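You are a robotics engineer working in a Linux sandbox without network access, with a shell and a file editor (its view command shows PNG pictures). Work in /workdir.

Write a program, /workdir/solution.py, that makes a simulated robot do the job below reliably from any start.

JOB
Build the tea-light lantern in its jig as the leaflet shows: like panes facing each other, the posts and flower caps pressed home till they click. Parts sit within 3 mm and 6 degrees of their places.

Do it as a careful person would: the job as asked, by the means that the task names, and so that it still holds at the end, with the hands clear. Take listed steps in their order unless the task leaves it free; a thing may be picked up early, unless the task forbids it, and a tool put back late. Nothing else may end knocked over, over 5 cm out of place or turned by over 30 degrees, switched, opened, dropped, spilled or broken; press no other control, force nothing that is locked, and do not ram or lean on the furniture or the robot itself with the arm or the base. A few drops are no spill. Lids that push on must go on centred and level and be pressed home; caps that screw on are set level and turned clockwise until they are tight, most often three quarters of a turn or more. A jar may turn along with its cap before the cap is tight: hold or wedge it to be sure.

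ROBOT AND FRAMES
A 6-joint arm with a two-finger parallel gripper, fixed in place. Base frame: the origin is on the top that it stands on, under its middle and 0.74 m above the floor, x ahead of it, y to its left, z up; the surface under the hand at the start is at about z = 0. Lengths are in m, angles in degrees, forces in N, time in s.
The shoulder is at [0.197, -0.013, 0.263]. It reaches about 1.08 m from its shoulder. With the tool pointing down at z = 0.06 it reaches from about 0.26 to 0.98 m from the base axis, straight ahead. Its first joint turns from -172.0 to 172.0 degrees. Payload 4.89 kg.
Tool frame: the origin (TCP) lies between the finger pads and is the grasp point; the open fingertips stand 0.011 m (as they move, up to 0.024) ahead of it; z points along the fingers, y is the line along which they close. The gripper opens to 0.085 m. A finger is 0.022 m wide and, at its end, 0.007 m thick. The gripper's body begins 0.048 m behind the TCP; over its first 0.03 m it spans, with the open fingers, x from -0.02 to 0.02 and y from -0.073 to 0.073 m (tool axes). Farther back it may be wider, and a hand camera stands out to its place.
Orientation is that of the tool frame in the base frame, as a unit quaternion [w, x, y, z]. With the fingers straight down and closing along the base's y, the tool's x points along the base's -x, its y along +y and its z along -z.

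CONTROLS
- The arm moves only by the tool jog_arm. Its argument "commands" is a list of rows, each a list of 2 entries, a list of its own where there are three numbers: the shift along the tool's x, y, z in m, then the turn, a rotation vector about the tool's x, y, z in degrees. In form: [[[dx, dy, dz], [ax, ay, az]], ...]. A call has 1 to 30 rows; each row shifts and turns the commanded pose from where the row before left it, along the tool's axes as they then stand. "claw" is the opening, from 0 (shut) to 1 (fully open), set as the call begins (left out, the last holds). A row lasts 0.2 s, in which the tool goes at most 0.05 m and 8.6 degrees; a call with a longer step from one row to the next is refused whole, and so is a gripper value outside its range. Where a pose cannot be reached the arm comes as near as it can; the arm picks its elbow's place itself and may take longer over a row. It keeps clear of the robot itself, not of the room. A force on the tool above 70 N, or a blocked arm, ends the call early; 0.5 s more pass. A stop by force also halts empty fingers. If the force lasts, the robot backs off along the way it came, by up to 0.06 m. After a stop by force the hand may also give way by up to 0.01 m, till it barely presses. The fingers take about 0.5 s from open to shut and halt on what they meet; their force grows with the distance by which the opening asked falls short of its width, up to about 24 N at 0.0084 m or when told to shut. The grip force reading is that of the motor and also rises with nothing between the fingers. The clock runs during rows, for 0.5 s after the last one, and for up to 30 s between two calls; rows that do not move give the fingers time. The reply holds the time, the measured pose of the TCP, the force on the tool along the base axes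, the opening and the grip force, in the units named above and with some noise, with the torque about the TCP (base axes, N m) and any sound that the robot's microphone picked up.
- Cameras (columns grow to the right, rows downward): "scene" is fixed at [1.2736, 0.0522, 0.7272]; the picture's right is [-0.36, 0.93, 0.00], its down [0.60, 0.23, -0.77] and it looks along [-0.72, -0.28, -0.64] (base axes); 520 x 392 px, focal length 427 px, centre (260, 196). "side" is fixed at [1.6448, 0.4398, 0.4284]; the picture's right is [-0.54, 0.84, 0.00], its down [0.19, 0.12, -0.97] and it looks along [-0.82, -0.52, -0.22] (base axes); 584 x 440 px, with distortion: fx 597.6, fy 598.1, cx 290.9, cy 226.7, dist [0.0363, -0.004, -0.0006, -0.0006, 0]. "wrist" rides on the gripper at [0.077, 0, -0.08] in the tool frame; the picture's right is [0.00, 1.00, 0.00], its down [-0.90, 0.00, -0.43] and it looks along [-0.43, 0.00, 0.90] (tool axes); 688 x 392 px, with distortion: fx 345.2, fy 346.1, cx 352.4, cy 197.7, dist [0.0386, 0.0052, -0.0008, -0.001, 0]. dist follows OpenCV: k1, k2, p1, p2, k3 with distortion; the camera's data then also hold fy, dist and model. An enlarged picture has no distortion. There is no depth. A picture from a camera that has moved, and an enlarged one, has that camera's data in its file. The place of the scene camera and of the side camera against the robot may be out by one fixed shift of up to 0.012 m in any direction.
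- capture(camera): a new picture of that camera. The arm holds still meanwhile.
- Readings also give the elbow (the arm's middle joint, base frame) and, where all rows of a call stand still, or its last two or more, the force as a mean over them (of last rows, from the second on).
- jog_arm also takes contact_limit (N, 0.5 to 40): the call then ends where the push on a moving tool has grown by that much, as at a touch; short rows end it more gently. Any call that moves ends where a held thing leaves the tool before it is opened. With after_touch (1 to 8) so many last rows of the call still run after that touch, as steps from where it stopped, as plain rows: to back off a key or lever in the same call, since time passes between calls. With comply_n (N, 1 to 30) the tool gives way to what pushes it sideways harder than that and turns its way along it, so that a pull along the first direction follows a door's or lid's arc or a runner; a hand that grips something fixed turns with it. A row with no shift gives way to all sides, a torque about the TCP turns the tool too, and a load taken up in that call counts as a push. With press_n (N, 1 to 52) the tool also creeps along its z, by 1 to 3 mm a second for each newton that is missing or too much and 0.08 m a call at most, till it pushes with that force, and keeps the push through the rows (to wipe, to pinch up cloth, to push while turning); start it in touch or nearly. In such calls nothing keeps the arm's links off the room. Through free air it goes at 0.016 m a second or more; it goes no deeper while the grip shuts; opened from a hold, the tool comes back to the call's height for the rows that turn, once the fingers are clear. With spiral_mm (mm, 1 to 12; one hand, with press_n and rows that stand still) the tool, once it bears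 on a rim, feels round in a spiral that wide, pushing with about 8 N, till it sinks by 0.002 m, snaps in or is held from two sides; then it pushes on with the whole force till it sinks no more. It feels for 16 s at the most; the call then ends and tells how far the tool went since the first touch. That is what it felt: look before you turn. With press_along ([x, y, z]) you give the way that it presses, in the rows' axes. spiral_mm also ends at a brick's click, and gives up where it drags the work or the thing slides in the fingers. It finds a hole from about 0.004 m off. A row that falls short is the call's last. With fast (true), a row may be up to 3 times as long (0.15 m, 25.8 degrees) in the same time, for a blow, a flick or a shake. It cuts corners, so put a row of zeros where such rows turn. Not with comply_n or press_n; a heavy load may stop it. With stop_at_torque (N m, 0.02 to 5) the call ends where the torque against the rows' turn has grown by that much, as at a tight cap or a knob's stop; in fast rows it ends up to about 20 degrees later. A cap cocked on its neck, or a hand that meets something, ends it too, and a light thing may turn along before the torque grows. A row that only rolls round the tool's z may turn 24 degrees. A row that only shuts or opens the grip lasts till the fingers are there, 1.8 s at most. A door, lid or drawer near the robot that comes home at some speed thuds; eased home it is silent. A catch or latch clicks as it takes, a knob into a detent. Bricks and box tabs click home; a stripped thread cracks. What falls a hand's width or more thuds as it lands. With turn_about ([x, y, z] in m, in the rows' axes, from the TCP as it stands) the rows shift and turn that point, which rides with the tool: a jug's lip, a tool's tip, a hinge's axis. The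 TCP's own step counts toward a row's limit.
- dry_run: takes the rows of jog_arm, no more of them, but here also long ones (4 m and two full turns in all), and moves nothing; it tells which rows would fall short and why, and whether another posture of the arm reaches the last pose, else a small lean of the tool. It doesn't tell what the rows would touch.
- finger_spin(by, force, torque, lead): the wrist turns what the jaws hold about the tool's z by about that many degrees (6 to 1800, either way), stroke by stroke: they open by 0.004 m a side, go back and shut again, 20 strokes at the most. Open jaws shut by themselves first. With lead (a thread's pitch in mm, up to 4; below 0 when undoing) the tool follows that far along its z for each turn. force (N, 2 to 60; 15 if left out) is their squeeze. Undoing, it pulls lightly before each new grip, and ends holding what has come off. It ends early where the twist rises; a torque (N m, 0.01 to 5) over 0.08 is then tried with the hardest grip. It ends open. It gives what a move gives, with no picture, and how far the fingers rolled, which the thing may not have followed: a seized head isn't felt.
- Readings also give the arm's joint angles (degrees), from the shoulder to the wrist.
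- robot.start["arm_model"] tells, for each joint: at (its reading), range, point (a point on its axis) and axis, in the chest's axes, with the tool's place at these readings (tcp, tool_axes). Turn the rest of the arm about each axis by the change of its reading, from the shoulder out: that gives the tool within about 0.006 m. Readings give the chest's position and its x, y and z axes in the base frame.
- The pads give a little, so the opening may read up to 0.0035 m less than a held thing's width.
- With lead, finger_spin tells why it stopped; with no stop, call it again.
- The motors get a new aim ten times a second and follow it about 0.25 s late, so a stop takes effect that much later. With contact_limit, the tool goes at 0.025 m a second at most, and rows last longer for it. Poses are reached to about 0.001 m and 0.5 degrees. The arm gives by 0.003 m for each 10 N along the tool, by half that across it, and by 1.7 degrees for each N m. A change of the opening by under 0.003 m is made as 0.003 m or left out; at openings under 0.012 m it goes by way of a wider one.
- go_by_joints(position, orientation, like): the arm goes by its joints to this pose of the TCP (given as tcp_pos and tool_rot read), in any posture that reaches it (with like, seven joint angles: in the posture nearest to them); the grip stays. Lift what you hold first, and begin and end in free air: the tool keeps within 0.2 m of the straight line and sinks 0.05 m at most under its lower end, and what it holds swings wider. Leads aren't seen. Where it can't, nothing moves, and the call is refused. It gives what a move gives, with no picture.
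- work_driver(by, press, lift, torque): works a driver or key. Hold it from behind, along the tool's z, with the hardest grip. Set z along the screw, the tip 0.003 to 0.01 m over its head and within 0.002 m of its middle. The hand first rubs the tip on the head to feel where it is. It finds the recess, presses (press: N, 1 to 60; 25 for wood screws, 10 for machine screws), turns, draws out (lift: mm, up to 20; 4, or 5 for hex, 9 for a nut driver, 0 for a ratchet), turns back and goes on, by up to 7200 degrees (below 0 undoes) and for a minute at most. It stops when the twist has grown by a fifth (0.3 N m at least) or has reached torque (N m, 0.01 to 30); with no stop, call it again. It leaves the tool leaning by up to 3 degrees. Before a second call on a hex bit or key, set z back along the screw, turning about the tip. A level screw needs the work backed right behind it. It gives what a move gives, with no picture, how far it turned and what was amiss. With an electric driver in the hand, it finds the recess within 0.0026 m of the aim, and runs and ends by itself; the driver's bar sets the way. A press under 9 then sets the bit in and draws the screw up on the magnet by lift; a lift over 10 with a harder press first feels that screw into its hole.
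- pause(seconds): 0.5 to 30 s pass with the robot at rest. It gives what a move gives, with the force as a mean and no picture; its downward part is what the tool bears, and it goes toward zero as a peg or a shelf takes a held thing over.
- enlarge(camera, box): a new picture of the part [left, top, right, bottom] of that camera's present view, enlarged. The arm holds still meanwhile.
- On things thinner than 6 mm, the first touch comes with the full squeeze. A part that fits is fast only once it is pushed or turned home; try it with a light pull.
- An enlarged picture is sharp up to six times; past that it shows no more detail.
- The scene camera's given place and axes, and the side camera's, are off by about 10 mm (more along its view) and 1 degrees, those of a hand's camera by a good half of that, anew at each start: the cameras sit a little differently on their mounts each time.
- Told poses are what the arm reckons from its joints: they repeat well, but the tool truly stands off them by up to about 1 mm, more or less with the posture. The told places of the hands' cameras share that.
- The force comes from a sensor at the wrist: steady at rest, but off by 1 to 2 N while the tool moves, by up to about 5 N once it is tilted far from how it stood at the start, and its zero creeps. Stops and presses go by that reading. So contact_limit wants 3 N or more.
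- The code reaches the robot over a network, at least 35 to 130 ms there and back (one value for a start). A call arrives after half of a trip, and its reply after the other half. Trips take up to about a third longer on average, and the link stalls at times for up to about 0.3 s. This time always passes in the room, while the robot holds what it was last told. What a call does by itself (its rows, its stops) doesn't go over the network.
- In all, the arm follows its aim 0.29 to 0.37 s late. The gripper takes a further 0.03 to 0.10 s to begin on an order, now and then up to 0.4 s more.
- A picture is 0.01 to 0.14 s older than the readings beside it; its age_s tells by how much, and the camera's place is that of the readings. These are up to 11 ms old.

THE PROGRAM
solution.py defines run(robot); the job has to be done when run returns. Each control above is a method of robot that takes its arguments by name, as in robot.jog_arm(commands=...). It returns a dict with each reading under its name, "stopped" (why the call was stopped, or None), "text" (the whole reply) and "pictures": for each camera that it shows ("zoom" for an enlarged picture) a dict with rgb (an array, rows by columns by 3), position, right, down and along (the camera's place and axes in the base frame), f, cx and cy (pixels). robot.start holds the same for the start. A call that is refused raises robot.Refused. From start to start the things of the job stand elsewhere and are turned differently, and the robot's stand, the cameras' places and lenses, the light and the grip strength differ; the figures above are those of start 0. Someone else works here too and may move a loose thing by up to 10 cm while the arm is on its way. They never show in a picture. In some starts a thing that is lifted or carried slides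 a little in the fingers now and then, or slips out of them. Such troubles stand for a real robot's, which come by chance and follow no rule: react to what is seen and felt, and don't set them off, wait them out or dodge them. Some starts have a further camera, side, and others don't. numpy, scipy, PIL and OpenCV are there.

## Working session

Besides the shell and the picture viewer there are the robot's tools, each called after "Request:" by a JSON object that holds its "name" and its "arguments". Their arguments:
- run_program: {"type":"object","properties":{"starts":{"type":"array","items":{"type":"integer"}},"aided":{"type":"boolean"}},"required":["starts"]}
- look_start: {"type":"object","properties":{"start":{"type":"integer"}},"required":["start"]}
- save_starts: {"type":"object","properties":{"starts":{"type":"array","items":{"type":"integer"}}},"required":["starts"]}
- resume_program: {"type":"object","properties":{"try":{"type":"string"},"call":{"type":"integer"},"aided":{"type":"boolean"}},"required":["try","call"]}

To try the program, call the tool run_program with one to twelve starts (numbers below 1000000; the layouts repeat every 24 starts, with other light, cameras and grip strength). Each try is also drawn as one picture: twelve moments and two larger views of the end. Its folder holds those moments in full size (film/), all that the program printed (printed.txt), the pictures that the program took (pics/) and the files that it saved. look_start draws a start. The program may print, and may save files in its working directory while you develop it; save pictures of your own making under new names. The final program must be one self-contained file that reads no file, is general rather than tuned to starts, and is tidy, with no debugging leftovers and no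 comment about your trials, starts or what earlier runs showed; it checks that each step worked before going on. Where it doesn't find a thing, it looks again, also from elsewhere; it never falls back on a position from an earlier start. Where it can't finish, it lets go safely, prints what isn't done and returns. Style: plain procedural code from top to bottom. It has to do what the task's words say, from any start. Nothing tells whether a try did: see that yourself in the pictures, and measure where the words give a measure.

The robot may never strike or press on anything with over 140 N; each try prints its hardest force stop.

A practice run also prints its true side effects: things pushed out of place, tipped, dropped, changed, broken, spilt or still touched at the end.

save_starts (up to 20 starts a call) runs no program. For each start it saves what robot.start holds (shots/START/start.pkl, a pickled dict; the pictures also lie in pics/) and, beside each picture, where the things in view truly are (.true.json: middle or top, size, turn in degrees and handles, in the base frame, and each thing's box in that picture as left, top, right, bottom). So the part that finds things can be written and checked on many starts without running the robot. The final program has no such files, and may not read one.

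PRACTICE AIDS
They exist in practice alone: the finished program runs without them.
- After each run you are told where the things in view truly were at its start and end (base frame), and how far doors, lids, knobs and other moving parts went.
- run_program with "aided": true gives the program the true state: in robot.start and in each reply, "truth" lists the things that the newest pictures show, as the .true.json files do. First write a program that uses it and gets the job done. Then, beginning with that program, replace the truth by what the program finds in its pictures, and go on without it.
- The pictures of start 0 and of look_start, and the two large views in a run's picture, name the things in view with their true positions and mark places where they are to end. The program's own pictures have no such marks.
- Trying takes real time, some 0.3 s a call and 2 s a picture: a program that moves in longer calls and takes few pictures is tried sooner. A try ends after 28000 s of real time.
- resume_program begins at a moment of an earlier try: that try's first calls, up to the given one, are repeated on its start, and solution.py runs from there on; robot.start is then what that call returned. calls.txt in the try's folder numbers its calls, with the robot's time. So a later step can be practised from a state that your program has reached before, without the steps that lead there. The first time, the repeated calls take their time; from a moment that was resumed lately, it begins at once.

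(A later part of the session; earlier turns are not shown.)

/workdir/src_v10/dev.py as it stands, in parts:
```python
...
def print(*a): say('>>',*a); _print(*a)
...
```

Request:
{"name": "run_program", "arguments": {"starts": [194,195,196,197,198,199,200,201,202,203,204,205], "aided": false}}

```text
start 194: the program ran to its end; ended at 502 s after 335 calls; force stops 0; side effects: none; picture: runs/074_start194/film.png
truly, at the start (base frame, m): brass cup middle [0.638, -0.123, 0.006], turned 7.0 degrees; pink tea light middle [0.542, -0.1, 0.008], turned -101.0 degrees; orange pane middle [0.393, -0.388, 0.054], turned -175.0 degrees; blue pane middle [0.279, -0.399, 0.054], turned -175.0 degrees; orange pane middle [0.284, -0.456, 0.054], turned -175.0 degrees; blue pane middle [0.399, -0.445, 0.054], turned -175.0 degrees; roof frame middle [0.715, -0.258, 0.011], turned -177.0 degrees; corner post middle [0.406, -0.176, 0.068], turned 163.0 degrees; corner post middle [0.354, -0.16, 0.068], turned 163.0 degrees; corner post middle [0.301, -0.144, 0.068], turned 163.0 degrees; corner post middle [0.249, -0.128, 0.068], turned 163.0 degrees; flower cap middle [0.924, -0.176, 0.026], turned 167.0 degrees; flower cap middle [0.912, -0.226, 0.026], turned -143.0 degrees; flower cap middle [0.9, -0.277, 0.026], turned -93.0 degrees; flower cap middle [0.888, -0.327, 0.026], turned -43.0 degrees; post stand middle [0.327, -0.152, 0.01], turned 163.0 degrees
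truly, at the end (base frame, m): brass cup middle [0.551, -0.286, 0.033], turned -8.0 degrees; pink tea light middle [0.551, -0.286, 0.037], turned -130.0 degrees; orange pane middle [0.55, -0.334, 0.075], turned 180.0 degrees; blue pane middle [0.502, -0.285, 0.075], turned -90.0 degrees; orange pane middle [0.55, -0.238, 0.075], turned 180.0 degrees; blue pane middle [0.599, -0.287, 0.075], turned -90.0 degrees; roof frame middle [0.551, -0.286, 0.136], turned 180.0 degrees; corner post middle [0.502, -0.333, 0.075], turned 180.0 degrees; corner post middle [0.598, -0.334, 0.075], turned -180.0 degrees; corner post middle [0.598, -0.238, 0.075], turned 179.0 degrees; corner post middle [0.502, -0.237, 0.075], turned 180.0 degrees; flower cap middle [0.598, -0.334, 0.144], turned 135.0 degrees; flower cap middle [0.502, -0.334, 0.144], turned -145.0 degrees; flower cap middle [0.599, -0.238, 0.144], turned -96.0 degrees; flower cap middle [0.503, -0.238, 0.144], turned -60.0 degrees; lantern foot middle [0.55, -0.286, 0.02], turned 180.0 degrees
The lantern is built.

start 195: the program ran to its end; ended at 539 s after 348 calls; force stops 0; side effects: none; picture: runs/074_start195/film.png
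truly, at the start (base frame, m): brass cup middle [0.364, -0.585, 0.006], turned -99.0 degrees; pink tea light middle [0.043, -0.666, 0.008], turned -97.0 degrees; orange pane middle [0.354, -0.836, 0.054], turned -112.0 degrees; blue pane middle [0.311, -0.943, 0.054], turned -112.0 degrees; orange pane middle [0.364, -0.964, 0.054], turned -112.0 degrees; blue pane middle [0.407, -0.857, 0.054], turned -112.0 degrees; roof frame middle [0.155, -0.288, 0.011], turned 85.0 degrees; corner post middle [0.077, -0.747, 0.068], turned -73.0 degrees; corner post middle [0.093, -0.799, 0.068], turned -73.0 degrees; corner post middle [0.109, -0.852, 0.068], turned -73.0 degrees; corner post middle [0.125, -0.905, 0.068], turned -73.0 degrees; flower cap middle [0.296, -0.265, 0.026], turned -106.0 degrees; flower cap middle [0.346, -0.279, 0.026], turned -56.0 degrees; flower cap middle [0.396, -0.294, 0.026], turned -6.0 degrees; flower cap middle [0.445, -0.308, 0.026], turned 44.0 degrees; lantern foot middle [0.235, -0.6, 0.02], turned -90.0 degrees
truly, at the end (base frame, m): brass cup middle [0.236, -0.601, 0.033], turned -115.0 degrees; pink tea light middle [0.235, -0.601, 0.037], turned -80.0 degrees; orange pane middle [0.282, -0.599, 0.075], turned -90.0 degrees; blue pane middle [0.236, -0.649, 0.075], turned -180.0 degrees; orange pane middle [0.186, -0.6, 0.075], turned 90.0 degrees; blue pane middle [0.235, -0.553, 0.075], turned -180.0 degrees; roof frame middle [0.234, -0.601, 0.136], turned 90.0 degrees; corner post middle [0.283, -0.552, 0.075], turned -90.0 degrees; corner post middle [0.283, -0.648, 0.075], turned -89.0 degrees; corner post middle [0.187, -0.553, 0.075], turned -90.0 degrees; corner post middle [0.187, -0.649, 0.075], turned -90.0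 degrees; flower cap middle [0.283, -0.649, 0.144], turned -104.0 degrees; flower cap middle [0.282, -0.553, 0.144], turned -52.0 degrees; flower cap middle [0.186, -0.553, 0.144], turned -50.0 degrees; flower cap middle [0.187, -0.649, 0.144], turned 16.0 degrees; lantern foot middle [0.235, -0.6, 0.02], turned -90.0 degrees
The lantern is built.

start 196: the program ran to its end; ended at 536 s after 341 calls; force stops 0; side effects: none; picture: runs/074_start196/film.png
truly, at the start (base frame, m): brass cup middle [0.708, -0.192, 0.006], turned 113.0 degrees; pink tea light middle [0.751, -0.099, 0.008], turned 116.0 degrees; orange pane middle [0.34, -0.332, 0.054], turned -150.0 degrees; blue pane middle [0.241, -0.39, 0.054], turned -150.0 degrees; orange pane middle [0.27, -0.439, 0.054], turned -150.0 degrees; blue pane middle [0.369, -0.381, 0.054], turned -150.0 degrees; roof frame middle [0.783, -0.421, 0.011], turned 94.0 degrees; corner post middle [0.474, -0.085, 0.068], turned -155.0 degrees; corner post middle [0.424, -0.108, 0.068], turned -155.0 degrees; corner post middle [0.374, -0.131, 0.068], turned -155.0 degrees; corner post middle [0.324, -0.155, 0.068], turned -155.0 degrees; flower cap middle [0.965, -0.148, 0.026], turned 168.0 degrees; flower cap middle [0.955, -0.199, 0.026], turned -142.0 degrees; flower cap middle [0.944, -0.25, 0.026], turned -92.0 degrees; flower cap middle [0.933, -0.301, 0.026], turned -42.0 degrees; pane stand middle [0.305, -0.386, 0.013], turned -150.0 degrees
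truly, at the end (base frame, m): brass cup middle [0.55, -0.285, 0.033], turned 99.0 degrees; pink tea light middle [0.551, -0.286, 0.037], turned 117.0 degrees; orange pane middle [0.55, -0.334, 0.075], turned -180.0 degrees; blue pane middle [0.503, -0.285, 0.075], turned -90.0 degrees; orange pane middle [0.551, -0.238, 0.075], turned -180.0 degrees; blue pane middle [0.598, -0.286, 0.075], turned -90.0 degrees; roof frame middle [0.551, -0.286, 0.136], turned 90.0 degrees; corner post middle [0.503, -0.334, 0.075], turned -179.0 degrees; corner post middle [0.599, -0.334, 0.075], turned 180.0 degrees; corner post middle [0.599, -0.238, 0.075], turned -180.0 degrees; corner post middle [0.503, -0.238, 0.075], turned -180.0 degrees; flower cap middle [0.503, -0.238, 0.144], turned 135.0 degrees; flower cap middle [0.599, -0.238, 0.144], turned -161.0 degrees; flower cap middle [0.599, -0.334, 0.144], turned -109.0 degrees; flower cap middle [0.503, -0.334, 0.144], turned -60.0 degrees; lantern foot middle [0.551, -0.286, 0.02], turned 180.0 degrees
The lantern is built.

start 197: the program ran to its end; ended at 600 s after 362 calls; force stops 0; side effects: none; picture: runs/074_start197/film.png
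truly, at the start (base frame, m): brass cup middle [0.412, -0.315, 0.006], turned -73.0 degrees; pink tea light middle [0.283, 0.003, 0.008], turned -91.0 degrees; orange pane middle [0.815, -0.124, 0.054], turned 9.0 degrees; blue pane middle [0.928, -0.106, 0.054], turned 9.0 degrees; orange pane middle [0.919, -0.05, 0.054], turned 9.0 degrees; blue pane middle [0.806, -0.068, 0.054], turned 9.0 degrees; roof frame middle [0.434, -0.055, 0.011], turned -111.0 degrees; corner post middle [0.812, -0.309, 0.068], turned 0.0 degrees; corner post middle [0.867, -0.31, 0.068], turned 0.0 degrees; corner post middle [0.922, -0.31, 0.068], turned 0.0 degrees; corner post middle [0.977, -0.31, 0.068], turned 0.0 degrees; flower cap middle [0.278, -0.353, 0.026], turned 5.0 degrees; flower cap middle [0.273, -0.301, 0.026], turned 55.0 degrees; flower cap middle [0.269, -0.25, 0.026], turned 105.0 degrees; flower cap middle [0.265, -0.198, 0.026], turned 155.0 degrees; leaflet middle [0.539, 0.17, 0.133], turned -4.0 degrees
truly, at the end (base frame, m): brass cup middle [0.601, -0.165, 0.033], turned -43.0 degrees; pink tea light middle [0.601, -0.166, 0.037], turned -104.0 degrees; orange pane middle [0.601, -0.118, 0.075], turned 0.0 degrees; blue pane middle [0.649, -0.166, 0.075], turned -90.0 degrees; orange pane middle [0.6, -0.214, 0.075], turned 0.0 degrees; blue pane middle [0.553, -0.166, 0.075], turned -90.0 degrees; roof frame middle [0.601, -0.166, 0.136], turned -90.0 degrees; corner post middle [0.649, -0.118, 0.075], turned 0.0 degrees; corner post middle [0.553, -0.118, 0.075], turned 0.0 degrees; corner post middle [0.553, -0.214, 0.075], turned 0.0 degrees; corner post middle [0.649, -0.214, 0.075], turned 90.0 degrees; flower cap middle [0.648, -0.118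, 0.144], turned 75.0 degrees; flower cap middle [0.552, -0.118, 0.144], turned 126.0 degrees; flower cap middle [0.553, -0.214, 0.144], turned 145.0 degrees; flower cap middle [0.649, -0.214, 0.144], turned -134.0 degrees; lantern foot middle [0.601, -0.166, 0.02], turned 0.0 degrees
The lantern is built.

start 198: the program ran to its end; ended at 517 s after 340 calls; force stops 0; side effects: none; picture: runs/074_start198/film.png
truly, at the start (base frame, m): brass cup middle [0.408, -0.417, 0.006], turned -55.0 degrees; pink tea light middle [0.271, -0.133, 0.008], turned -59.0 degrees; orange pane middle [0.801, -0.295, 0.054], turned -58.0 degrees; blue pane middle [0.861, -0.393, 0.054], turned -58.0 degrees; orange pane middle [0.91, -0.363, 0.054], turned -58.0 degrees; blue pane middle [0.849, -0.265, 0.054], turned -58.0 degrees; roof frame middle [0.453, -0.137, 0.011], turned -137.0 degrees; corner post middle [0.632, -0.52, 0.068], turned -28.0 degrees; corner post middle [0.68, -0.546, 0.068], turned -28.0 degrees; corner post middle [0.728, -0.572, 0.068], turned -28.0 degrees; corner post middle [0.777, -0.598, 0.068], turned -28.0 degrees; flower cap middle [0.364, 0.054, 0.026], turned -69.0 degrees; flower cap middle [0.412, 0.073, 0.026], turned -19.0 degrees; flower cap middle [0.46, 0.092, 0.026], turned 31.0 degrees; flower cap middle [0.509, 0.111, 0.026], turned 81.0 degrees; lantern foot middle [0.591, -0.258, 0.02], turned -45.0 degrees
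truly, at the end (base frame, m): brass cup middle [0.591, -0.259, 0.033], turned -27.0 degrees; pink tea light middle [0.591, -0.259, 0.037], turned -77.0 degrees; orange pane middle [0.625, -0.225, 0.075], turned -45.0 degrees; blue pane middle [0.625, -0.293, 0.075], turned -135.0 degrees; orange pane middle [0.557, -0.292, 0.075], turned -45.0 degrees; blue pane middle [0.558, -0.224, 0.075], turned -135.0 degrees; roof frame middle [0.592, -0.258, 0.136], turned -135.0 degrees; corner post middle [0.591, -0.19, 0.075], turned -45.0 degrees; corner post middle [0.659, -0.258, 0.075], turned -45.0 degrees; corner post middle [0.523, -0.258, 0.075], turned -45.0 degrees; corner post middle [0.591, -0.326, 0.075], turned 45.0 degrees; flower cap middle [0.592, -0.326, 0.144], turned -105.0 degrees; flower cap middle [0.66, -0.258, 0.144], turned -55.0 degrees; flower cap middle [0.592, -0.19, 0.144], turned -6.0 degrees; flower cap middle [0.524, -0.258, 0.144], turned 60.0 degrees; lantern foot middle [0.591, -0.258, 0.02], turned -45.0 degrees
The lantern is built.

start 199: the program ran to its end; ended at 499 s after 341 calls; force stops 0; side effects: none; picture: runs/074_start199/film.png
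truly, at the start (base frame, m): brass cup middle [0.472, 0.346, 0.006], turned -17.0 degrees; pink tea light middle [0.565, 0.422, 0.008], turned -103.0 degrees; orange pane middle [0.435, 0.005, 0.054], turned -117.0 degrees; blue pane middle [0.383, -0.098, 0.054], turned -117.0 degrees; orange pane middle [0.433, -0.124, 0.054], turned -117.0 degrees; blue pane middle [0.486, -0.021, 0.054], turned -117.0 degrees; roof frame middle [0.772, 0.324, 0.011], turned 106.0 degrees; corner post middle [0.4, 0.18, 0.068], turned -159.0 degrees; corner post middle [0.349, 0.16, 0.068], turned -159.0 degrees; corner post middle [0.297, 0.14, 0.068], turned -159.0 degrees; corner post middle [0.246, 0.12, 0.068], turned -159.0 degrees; flower cap middle [0.748, 0.584, 0.026], turned -138.0 degrees; flower cap middle [0.782, 0.545, 0.026], turned -88.0 degrees; flower cap middle [0.817, 0.506, 0.026], turned -38.0 degrees; flower cap middle [0.852, 0.468, 0.026], turned 12.0 degrees; lantern foot middle [0.59, 0.187, 0.02], turned -135.0 degrees
truly, at the end (base frame, m): brass cup middle [0.591, 0.187, 0.033], turned -33.0 degrees; pink tea light middle [0.591, 0.187, 0.037], turned -147.0 degrees; orange pane middle [0.625, 0.153, 0.075], turned -135.0 degrees; blue pane middle [0.557, 0.153, 0.075], turned -45.0 degrees; orange pane middle [0.557, 0.221, 0.075], turned -135.0 degrees; blue pane middle [0.625, 0.221, 0.075], turned -45.0 degrees; roof frame middle [0.591, 0.188, 0.136], turned 135.0 degrees; corner post middle [0.591, 0.119, 0.075], turned -135.0 degrees; corner post middle [0.659, 0.187, 0.075], turned -135.0 degrees; corner post middle [0.591, 0.255, 0.075], turned -136.0 degrees; corner post middle [0.523, 0.187, 0.075], turned -135.0 degrees; flower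 cap middle [0.591, 0.12, 0.144], turned 180.0 degrees; flower cap middle [0.659, 0.188, 0.144], turned -115.0 degrees; flower cap middle [0.523, 0.188, 0.144], turned -49.0 degrees; flower cap middle [0.591, 0.256, 0.144], turned 0.0 degrees; lantern foot middle [0.591, 0.187, 0.02], turned -135.0 degrees
The lantern is built.

start 200: the program ran to its end; ended at 530 s after 339 calls; force stops 0; side effects: none; picture: runs/074_start200/film.png
truly, at the start (base frame, m): brass cup middle [0.609, 0.002, 0.006], turned 20.0 degrees; pink tea light middle [0.84, 0.002, 0.008], turned -47.0 degrees; orange pane middle [0.338, -0.22, 0.054], turned -170.0 degrees; blue pane middle [0.225, -0.239, 0.054], turned -170.0 degrees; orange pane middle [0.234, -0.295, 0.054], turned -170.0 degrees; blue pane middle [0.348, -0.276, 0.054], turned -170.0 degrees; roof frame middle [0.801, -0.233, 0.011], turned -151.0 degrees; corner post middle [0.434, -0.057, 0.068], turned 151.0 degrees; corner post middle [0.386, -0.03, 0.068], turned 151.0 degrees; corner post middle [0.338, -0.003, 0.068], turned 151.0 degrees; corner post middle [0.29, 0.024, 0.068], turned 151.0 degrees; flower cap middle [0.951, -0.092, 0.026], turned -171.0 degrees; flower cap middle [0.959, -0.143, 0.026], turned -121.0 degrees; flower cap middle [0.967, -0.194, 0.026], turned -71.0 degrees; flower cap middle [0.975, -0.246, 0.026], turned -21.0 degrees; lantern foot middle [0.549, -0.185, 0.02], turned -180.0 degrees
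truly, at the end (base frame, m): brass cup middle [0.549, -0.185, 0.033], turned 6.0 degrees; pink tea light middle [0.549, -0.186, 0.037], turned -104.0 degrees; orange pane middle [0.55, -0.234, 0.075], turned -180.0 degrees; blue pane middle [0.502, -0.186, 0.075], turned -90.0 degrees; orange pane middle [0.55, -0.138, 0.075], turned -180.0 degrees; blue pane middle [0.598, -0.185, 0.075], turned -90.0 degrees; roof frame middle [0.55, -0.186, 0.136], turned 180.0 degrees; corner post middle [0.502, -0.233, 0.075], turned 180.0 degrees; corner post middle [0.598, -0.233, 0.075], turned -180.0 degrees; corner post middle [0.598, -0.137, 0.075], turned -180.0 degrees; corner post middle [0.502, -0.137, 0.075], turned 179.0 degrees; flower cap middle [0.502, -0.234, 0.144], turned 165.0 degrees; flower cap middle [0.598, -0.234, 0.144], turned -144.0 degrees; flower cap middle [0.598, -0.138, 0.144], turned -80.0 degrees; flower cap middle [0.502, -0.138, 0.144], turned -14.0 degrees; lantern foot middle [0.55, -0.185, 0.02], turned -180.0 degrees
The lantern is built.

start 201: the program ran to its end; ended at 516 s after 340 calls; force stops 0; side effects: none; picture: runs/074_start201/film.png
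truly, at the start (base frame, m): brass cup middle [0.791, -0.124, 0.006], turned 40.0 degrees; pink tea light middle [0.605, -0.102, 0.008], turned 65.0 degrees; orange pane middle [0.291, -0.339, 0.054], turned -160.0 degrees; blue pane middle [0.182, -0.377, 0.054], turned -160.0 degrees; orange pane middle [0.201, -0.431, 0.054], turned -160.0 degrees; blue pane middle [0.31, -0.392, 0.054], turned -160.0 degrees; roof frame middle [0.758, -0.317, 0.011], turned -58.0 degrees; corner post middle [0.419, -0.071, 0.068], turned -161.0 degrees; corner post middle [0.367, -0.089, 0.068], turned -161.0 degrees; corner post middle [0.315, -0.107, 0.068], turned -161.0 degrees; corner post middle [0.263, -0.125, 0.068], turned -161.0 degrees; flower cap middle [0.932, -0.213, 0.026], turned -178.0 degrees; flower cap middle [0.934, -0.265, 0.026], turned -128.0 degrees; flower cap middle [0.936, -0.317, 0.026], turned -78.0 degrees; flower cap middle [0.937, -0.369, 0.026], turned -28.0 degrees; pane stand middle [0.246, -0.385, 0.013], turned -160.0 degrees
truly, at the end (base frame, m): brass cup middle [0.551, -0.285, 0.033], turned 10.0 degrees; pink tea light middle [0.551, -0.285, 0.037], turned 34.0 degrees; orange pane middle [0.55, -0.237, 0.075], turned -180.0 degrees; blue pane middle [0.502, -0.285, 0.075], turned -90.0 degrees; orange pane middle [0.55, -0.333, 0.075], turned -180.0 degrees; blue pane middle [0.599, -0.285, 0.075], turned -89.0 degrees; roof frame middle [0.55, -0.285, 0.136], turned -89.0 degrees; corner post middle [0.503, -0.333, 0.075], turned 180.0 degrees; corner post middle [0.599, -0.333, 0.075], turned -180.0 degrees; corner post middle [0.598, -0.237, 0.075], turned 180.0 degrees; corner post middle [0.502, -0.237, 0.075], turned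 -180.0 degrees; flower cap middle [0.503, -0.333, 0.144], turned 165.0 degrees; flower cap middle [0.599, -0.332, 0.144], turned -144.0 degrees; flower cap middle [0.502, -0.237, 0.144], turned -94.0 degrees; flower cap middle [0.598, -0.236, 0.144], turned -59.0 degrees; lantern foot middle [0.55, -0.285, 0.02], turned -180.0 degrees
The lantern is built.

start 202: the program ran to its end; ended at 570 s after 364 calls; force stops 0; side effects: none; picture: runs/074_start202/film.png
truly, at the start (base frame, m): brass cup middle [0.666, -0.038, 0.006], turned 130.0 degrees; pink tea light middle [0.634, -0.167, 0.008], turned 167.0 degrees; orange pane middle [0.38, -0.336, 0.054], turned 168.0 degrees; blue pane middle [0.267, -0.313, 0.054], turned 168.0 degrees; orange pane middle [0.256, -0.368, 0.054], turned 168.0 degrees; blue pane middle [0.368, -0.392, 0.054], turned 168.0 degrees; roof frame middle [0.733, -0.345, 0.011], turned 166.0 degrees; corner post middle [0.428, -0.09, 0.068], turned -155.0 degrees; corner post middle [0.378, -0.113, 0.068], turned -155.0 degrees; corner post middle [0.328, -0.135, 0.068], turned -155.0 degrees; corner post middle [0.278, -0.158, 0.068], turned -155.0 degrees; flower cap middle [0.872, -0.181, 0.026], turned -148.0 degrees; flower cap middle [0.899, -0.225, 0.026], turned -98.0 degrees; flower cap middle [0.927, -0.269, 0.026], turned -48.0 degrees; flower cap middle [0.955, -0.312, 0.026], turned 2.0 degrees; post stand middle [0.353, -0.124, 0.01], turned -155.0 degrees
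truly, at the end (base frame, m): brass cup middle [0.551, -0.286, 0.033], turned 96.0 degrees; pink tea light middle [0.551, -0.285, 0.037], turned -177.0 degrees; orange pane middle [0.551, -0.333, 0.075], turned -180.0 degrees; blue pane middle [0.502, -0.286, 0.075], turned -90.0 degrees; orange pane middle [0.55, -0.237, 0.075], turned 180.0 degrees; blue pane middle [0.599, -0.286, 0.075], turned -90.0 degrees; roof frame middle [0.55, -0.286, 0.136], turned -180.0 degrees; corner post middle [0.598, -0.334, 0.075], turned -180.0 degrees; corner post middle [0.502, -0.334, 0.075], turned 180.0 degrees; corner post middle [0.598, -0.238, 0.075], turned -180.0 degrees; corner post middle [0.502, -0.238, 0.075], turned -90.0 degrees; flower cap middle [0.503, -0.334, 0.144], turned -180.0 degrees; flower cap middle [0.599, -0.334, 0.144], turned -131.0 degrees; flower cap middle [0.598, -0.238, 0.144], turned -64.0 degrees; flower cap middle [0.502, -0.238, 0.144], turned -16.0 degrees; lantern foot middle [0.55, -0.286, 0.02], turned 180.0 degrees
The cup: it slipped out of the fingers.
The lantern is built.

start 203: the program ran to its end; ended at 543 s after 339 calls; force stops 0; side effects: none; picture: runs/074_start203/film.png
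truly, at the start (base frame, m): brass cup middle [0.539, -0.423, 0.006], turned 175.0 degrees; pink tea light middle [0.712, -0.452, 0.008], turned -11.0 degrees; orange pane middle [0.337, -0.371, 0.054], turned 176.0 degrees; blue pane middle [0.222, -0.363, 0.054], turned 176.0 degrees; orange pane middle [0.218, -0.42, 0.054], turned 176.0 degrees; blue pane middle [0.333, -0.427, 0.054], turned 176.0 degrees; roof frame middle [0.677, -0.323, 0.011], turned 83.0 degrees; corner post middle [0.366, -0.232, 0.068], turned 151.0 degrees; corner post middle [0.318, -0.205, 0.068], turned 151.0 degrees; corner post middle [0.27, -0.178, 0.068], turned 151.0 degrees; corner post middle [0.222, -0.151, 0.068], turned 151.0 degrees; flower cap middle [0.882, -0.163, 0.026], turned -143.0 degrees; flower cap middle [0.913, -0.204, 0.026], turned -93.0 degrees; flower cap middle [0.945, -0.246, 0.026], turned -43.0 degrees; flower cap middle [0.976, -0.288, 0.026], turned 7.0 degrees; post stand middle [0.294, -0.191, 0.01], turned 151.0 degrees
truly, at the end (base frame, m): brass cup middle [0.501, -0.286, 0.033], turned 175.0 degrees; pink tea light middle [0.5, -0.286, 0.037], turned -27.0 degrees; orange pane middle [0.501, -0.333, 0.075], turned -180.0 degrees; blue pane middle [0.452, -0.286, 0.075], turned -90.0 degrees; orange pane middle [0.5, -0.237, 0.075], turned -180.0 degrees; blue pane middle [0.548, -0.285, 0.075], turned -90.0 degrees; roof frame middle [0.5, -0.286, 0.136], turned 90.0 degrees; corner post middle [0.452, -0.333, 0.075], turned 180.0 degrees; corner post middle [0.548, -0.334, 0.075], turned -180.0 degrees; corner post middle [0.549, -0.238, 0.075], turned 180.0 degrees; corner post middle [0.453, -0.237, 0.075], turned 180.0 degrees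; flower cap middle [0.452, -0.334, 0.144], turned 179.0 degrees; flower cap middle [0.548, -0.334, 0.144], turned -115.0 degrees; flower cap middle [0.549, -0.238, 0.144], turned -80.0 degrees; flower cap middle [0.453, -0.238, 0.144], turned -15.0 degrees; lantern foot middle [0.501, -0.286, 0.02], turned 180.0 degrees
The lantern is built.

start 204: the program ran to its end; ended at 520 s after 336 calls; force stops 0; side effects: none; picture: runs/074_start204/film.png
truly, at the start (base frame, m): brass cup middle [0.742, -0.228, 0.006], turned -164.0 degrees; pink tea light middle [0.513, -0.02, 0.008], turned 72.0 degrees; orange pane middle [0.721, -0.388, 0.054], turned -44.0 degrees; blue pane middle [0.803, -0.469, 0.054], turned -44.0 degrees; orange pane middle [0.843, -0.428, 0.054], turned -44.0 degrees; blue pane middle [0.761, -0.347, 0.054], turned -44.0 degrees; roof frame middle [0.393, -0.374, 0.011], turned -51.0 degrees; corner post middle [0.563, -0.455, 0.068], turned -50.0 degrees; corner post middle [0.598, -0.498, 0.068], turned -50.0 degrees; corner post middle [0.633, -0.54, 0.068], turned -50.0 degrees; corner post middle [0.668, -0.583, 0.068], turned -50.0 degrees; flower cap middle [0.369, 0.028, 0.026], turned -63.0 degrees; flower cap middle [0.416, 0.052, 0.026], turned -13.0 degrees; flower cap middle [0.462, 0.076, 0.026], turned 37.0 degrees; flower cap middle [0.508, 0.1, 0.026], turned 87.0 degrees; lantern foot middle [0.591, -0.258, 0.02], turned -45.0 degrees
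truly, at the end (base frame, m): brass cup middle [0.592, -0.259, 0.033], turned -179.0 degrees; pink tea light middle [0.591, -0.258, 0.037], turned 73.0 degrees; orange pane middle [0.625, -0.224, 0.075], turned -45.0 degrees; blue pane middle [0.625, -0.293, 0.075], turned 45.0 degrees; orange pane middle [0.557, -0.293, 0.075], turned -45.0 degrees; blue pane middle [0.557, -0.225, 0.075], turned -135.0 degrees; roof frame middle [0.591, -0.259, 0.136], turned -45.0 degrees; corner post middle [0.591, -0.326, 0.075], turned -45.0 degrees; corner post middle [0.523, -0.258, 0.075], turned -45.0 degrees; corner post middle [0.591, -0.19, 0.075], turned -45.0 degrees; corner post middle [0.659, -0.258, 0.075], turned -45.0 degrees; flower cap middle [0.591, -0.327, 0.144], turned -75.0 degrees; flower cap middle [0.659, -0.258, 0.144], turned -10.0 degrees; flower cap middle [0.591, -0.191, 0.144], turned 40.0 degrees; flower cap middle [0.523, -0.259, 0.144], turned 60.0 degrees; lantern foot middle [0.591, -0.258, 0.02], turned -45.0 degrees
The lantern is built.

start 205: the program ran to its end; ended at 503 s after 341 calls; force stops 0; side effects: none; picture: runs/074_start205/film.png
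truly, at the start (base frame, m): brass cup middle [0.58, 0.385, 0.006], turned -74.0 degrees; pink tea light middle [0.637, 0.498, 0.008], turned 129.0 degrees; orange pane middle [0.466, 0.068, 0.054], turned -150.0 degrees; blue pane middle [0.366, 0.01, 0.054], turned -150.0 degrees; orange pane middle [0.395, -0.039, 0.054], turned -150.0 degrees; blue pane middle [0.494, 0.019, 0.054], turned -150.0 degrees; roof frame middle [0.78, 0.265, 0.011], turned 70.0 degrees; corner post middle [0.383, 0.192, 0.068], turned -131.0 degrees; corner post middle [0.347, 0.15, 0.068], turned -131.0 degrees; corner post middle [0.311, 0.109, 0.068], turned -131.0 degrees; corner post middle [0.275, 0.067, 0.068], turned -131.0 degrees; flower cap middle [0.775, 0.5, 0.026], turned -102.0 degrees; flower cap middle [0.826, 0.489, 0.026], turned -52.0 degrees; flower cap middle [0.877, 0.479, 0.026], turned -2.0 degrees; flower cap middle [0.928, 0.468, 0.026], turned 48.0 degrees; leaflet middle [0.78, -0.046, 0.133], turned -135.0 degrees
truly, at the end (base frame, m): brass cup middle [0.556, 0.223, 0.033], turned -89.0 degrees; pink tea light middle [0.557, 0.223, 0.037], turned 70.0 degrees; orange pane middle [0.522, 0.257, 0.075], turned -135.0 degrees; blue pane middle [0.521, 0.189, 0.075], turned -45.0 degrees; orange pane middle [0.59, 0.189, 0.075], turned -135.0 degrees; blue pane middle [0.589, 0.257, 0.075], turned -45.0 degrees; roof frame middle [0.556, 0.223, 0.136], turned 45.0 degrees; corner post middle [0.556, 0.155, 0.075], turned -135.0 degrees; corner post middle [0.623, 0.223, 0.075], turned -135.0 degrees; corner post middle [0.555, 0.291, 0.075], turned -135.0 degrees; corner post middle [0.488, 0.223, 0.075], turned -45.0 degrees; flower cap middle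 [0.557, 0.155, 0.144], turned -120.0 degrees; flower cap middle [0.624, 0.223, 0.144], turned -84.0 degrees; flower cap middle [0.556, 0.291, 0.144], turned -5.0 degrees; flower cap middle [0.489, 0.223, 0.144], turned 45.0 degrees; lantern foot middle [0.555, 0.223, 0.02], turned -135.0 degrees
The lantern is built.
```

Request:
{"name": "run_program", "arguments": {"starts": [150], "aided": false}}

```text
start 150: the program ran to its end; ended at 568 s after 367 calls; force stops 0; side effects: none; picture: runs/075_start150/film.png
truly, at the start (base frame, m): brass cup middle [0.408, -0.417, 0.006], turned -55.0 degrees; pink tea light middle [0.271, -0.133, 0.008], turned -59.0 degrees; orange pane middle [0.801, -0.295, 0.054], turned -58.0 degrees; blue pane middle [0.861, -0.393, 0.054], turned -58.0 degrees; orange pane middle [0.91, -0.363, 0.054], turned -58.0 degrees; blue pane middle [0.849, -0.265, 0.054], turned -58.0 degrees; roof frame middle [0.453, -0.137, 0.011], turned -137.0 degrees; corner post middle [0.632, -0.52, 0.068], turned -28.0 degrees; corner post middle [0.68, -0.546, 0.068], turned -28.0 degrees; corner post middle [0.728, -0.572, 0.068], turned -28.0 degrees; corner post middle [0.777, -0.598, 0.068], turned -28.0 degrees; flower cap middle [0.364, 0.054, 0.026], turned -69.0 degrees; flower cap middle [0.412, 0.073, 0.026], turned -19.0 degrees; flower cap middle [0.46, 0.092, 0.026], turned 31.0 degrees; flower cap middle [0.509, 0.111, 0.026], turned 81.0 degrees; lantern foot middle [0.591, -0.258, 0.02], turned -45.0 degrees
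truly, at the end (base frame, m): brass cup middle [0.591, -0.258, 0.033], turned -44.0 degrees; pink tea light middle [0.591, -0.258, 0.037], turned 14.0 degrees; orange pane middle [0.625, -0.225, 0.075], turned -45.0 degrees; blue pane middle [0.625, -0.293, 0.075], turned -135.0 degrees; orange pane middle [0.556, -0.292, 0.075], turned -45.0 degrees; blue pane middle [0.557, -0.224, 0.075], turned -135.0 degrees; roof frame middle [0.591, -0.259, 0.136], turned -135.0 degrees; corner post middle [0.591, -0.19, 0.075], turned -46.0 degrees; corner post middle [0.659, -0.258, 0.075], turned -45.0 degrees; corner post middle [0.523, -0.258, 0.075], turned -45.0 degrees; corner post middle [0.591, -0.326, 0.075], turned 45.0 degrees; flower cap middle [0.591, -0.326, 0.144], turned -75.0 degrees; flower cap middle [0.659, -0.259, 0.144], turned -10.0 degrees; flower cap middle [0.591, -0.191, 0.144], turned -5.0 degrees; flower cap middle [0.523, -0.259, 0.144], turned 30.0 degrees; lantern foot middle [0.591, -0.258, 0.02], turned -45.0 degrees
The cup: it slipped out of the fingers.
The lantern is built.
```

```bash
cd /workdir && ls runs/074_start205/film && python3 - <<'E'
from PIL import Image, ImageDraw
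import glob
ims=[]
for s in range(194,206):
    fs=sorted(glob.glob(f'runs/074_start{s}/film/*'))
    ims.append((s,fs))
print(ims[0][1])
E
```

```text
00_0s.png
01_20s.png
02_49s.png
03_75s.png
04_99s.png
05_127s.png
06_160s.png
07_204s.png
08_258s.png
09_327s.png
10_410s.png
11_503s.png
['runs/074_start194/film/00_0s.png', 'runs/074_start194/film/01_20s.png', 'runs/074_start194/film/02_50s.png', 'runs/074_start194/film/03_76s.png', 'runs/074_start194/film/04_100s.png', 'runs/074_start194/film/05_128s.png', 'runs/074_start194/film/06_171s.png', 'runs/074_start194/film/07_215s.png', 'runs/074_start194/film/08_272s.png', 'runs/074_start194/film/09_341s.png', 'runs/074_start194/film/10_422s.png', 'runs/074_start194/film/11_502s.png']
```

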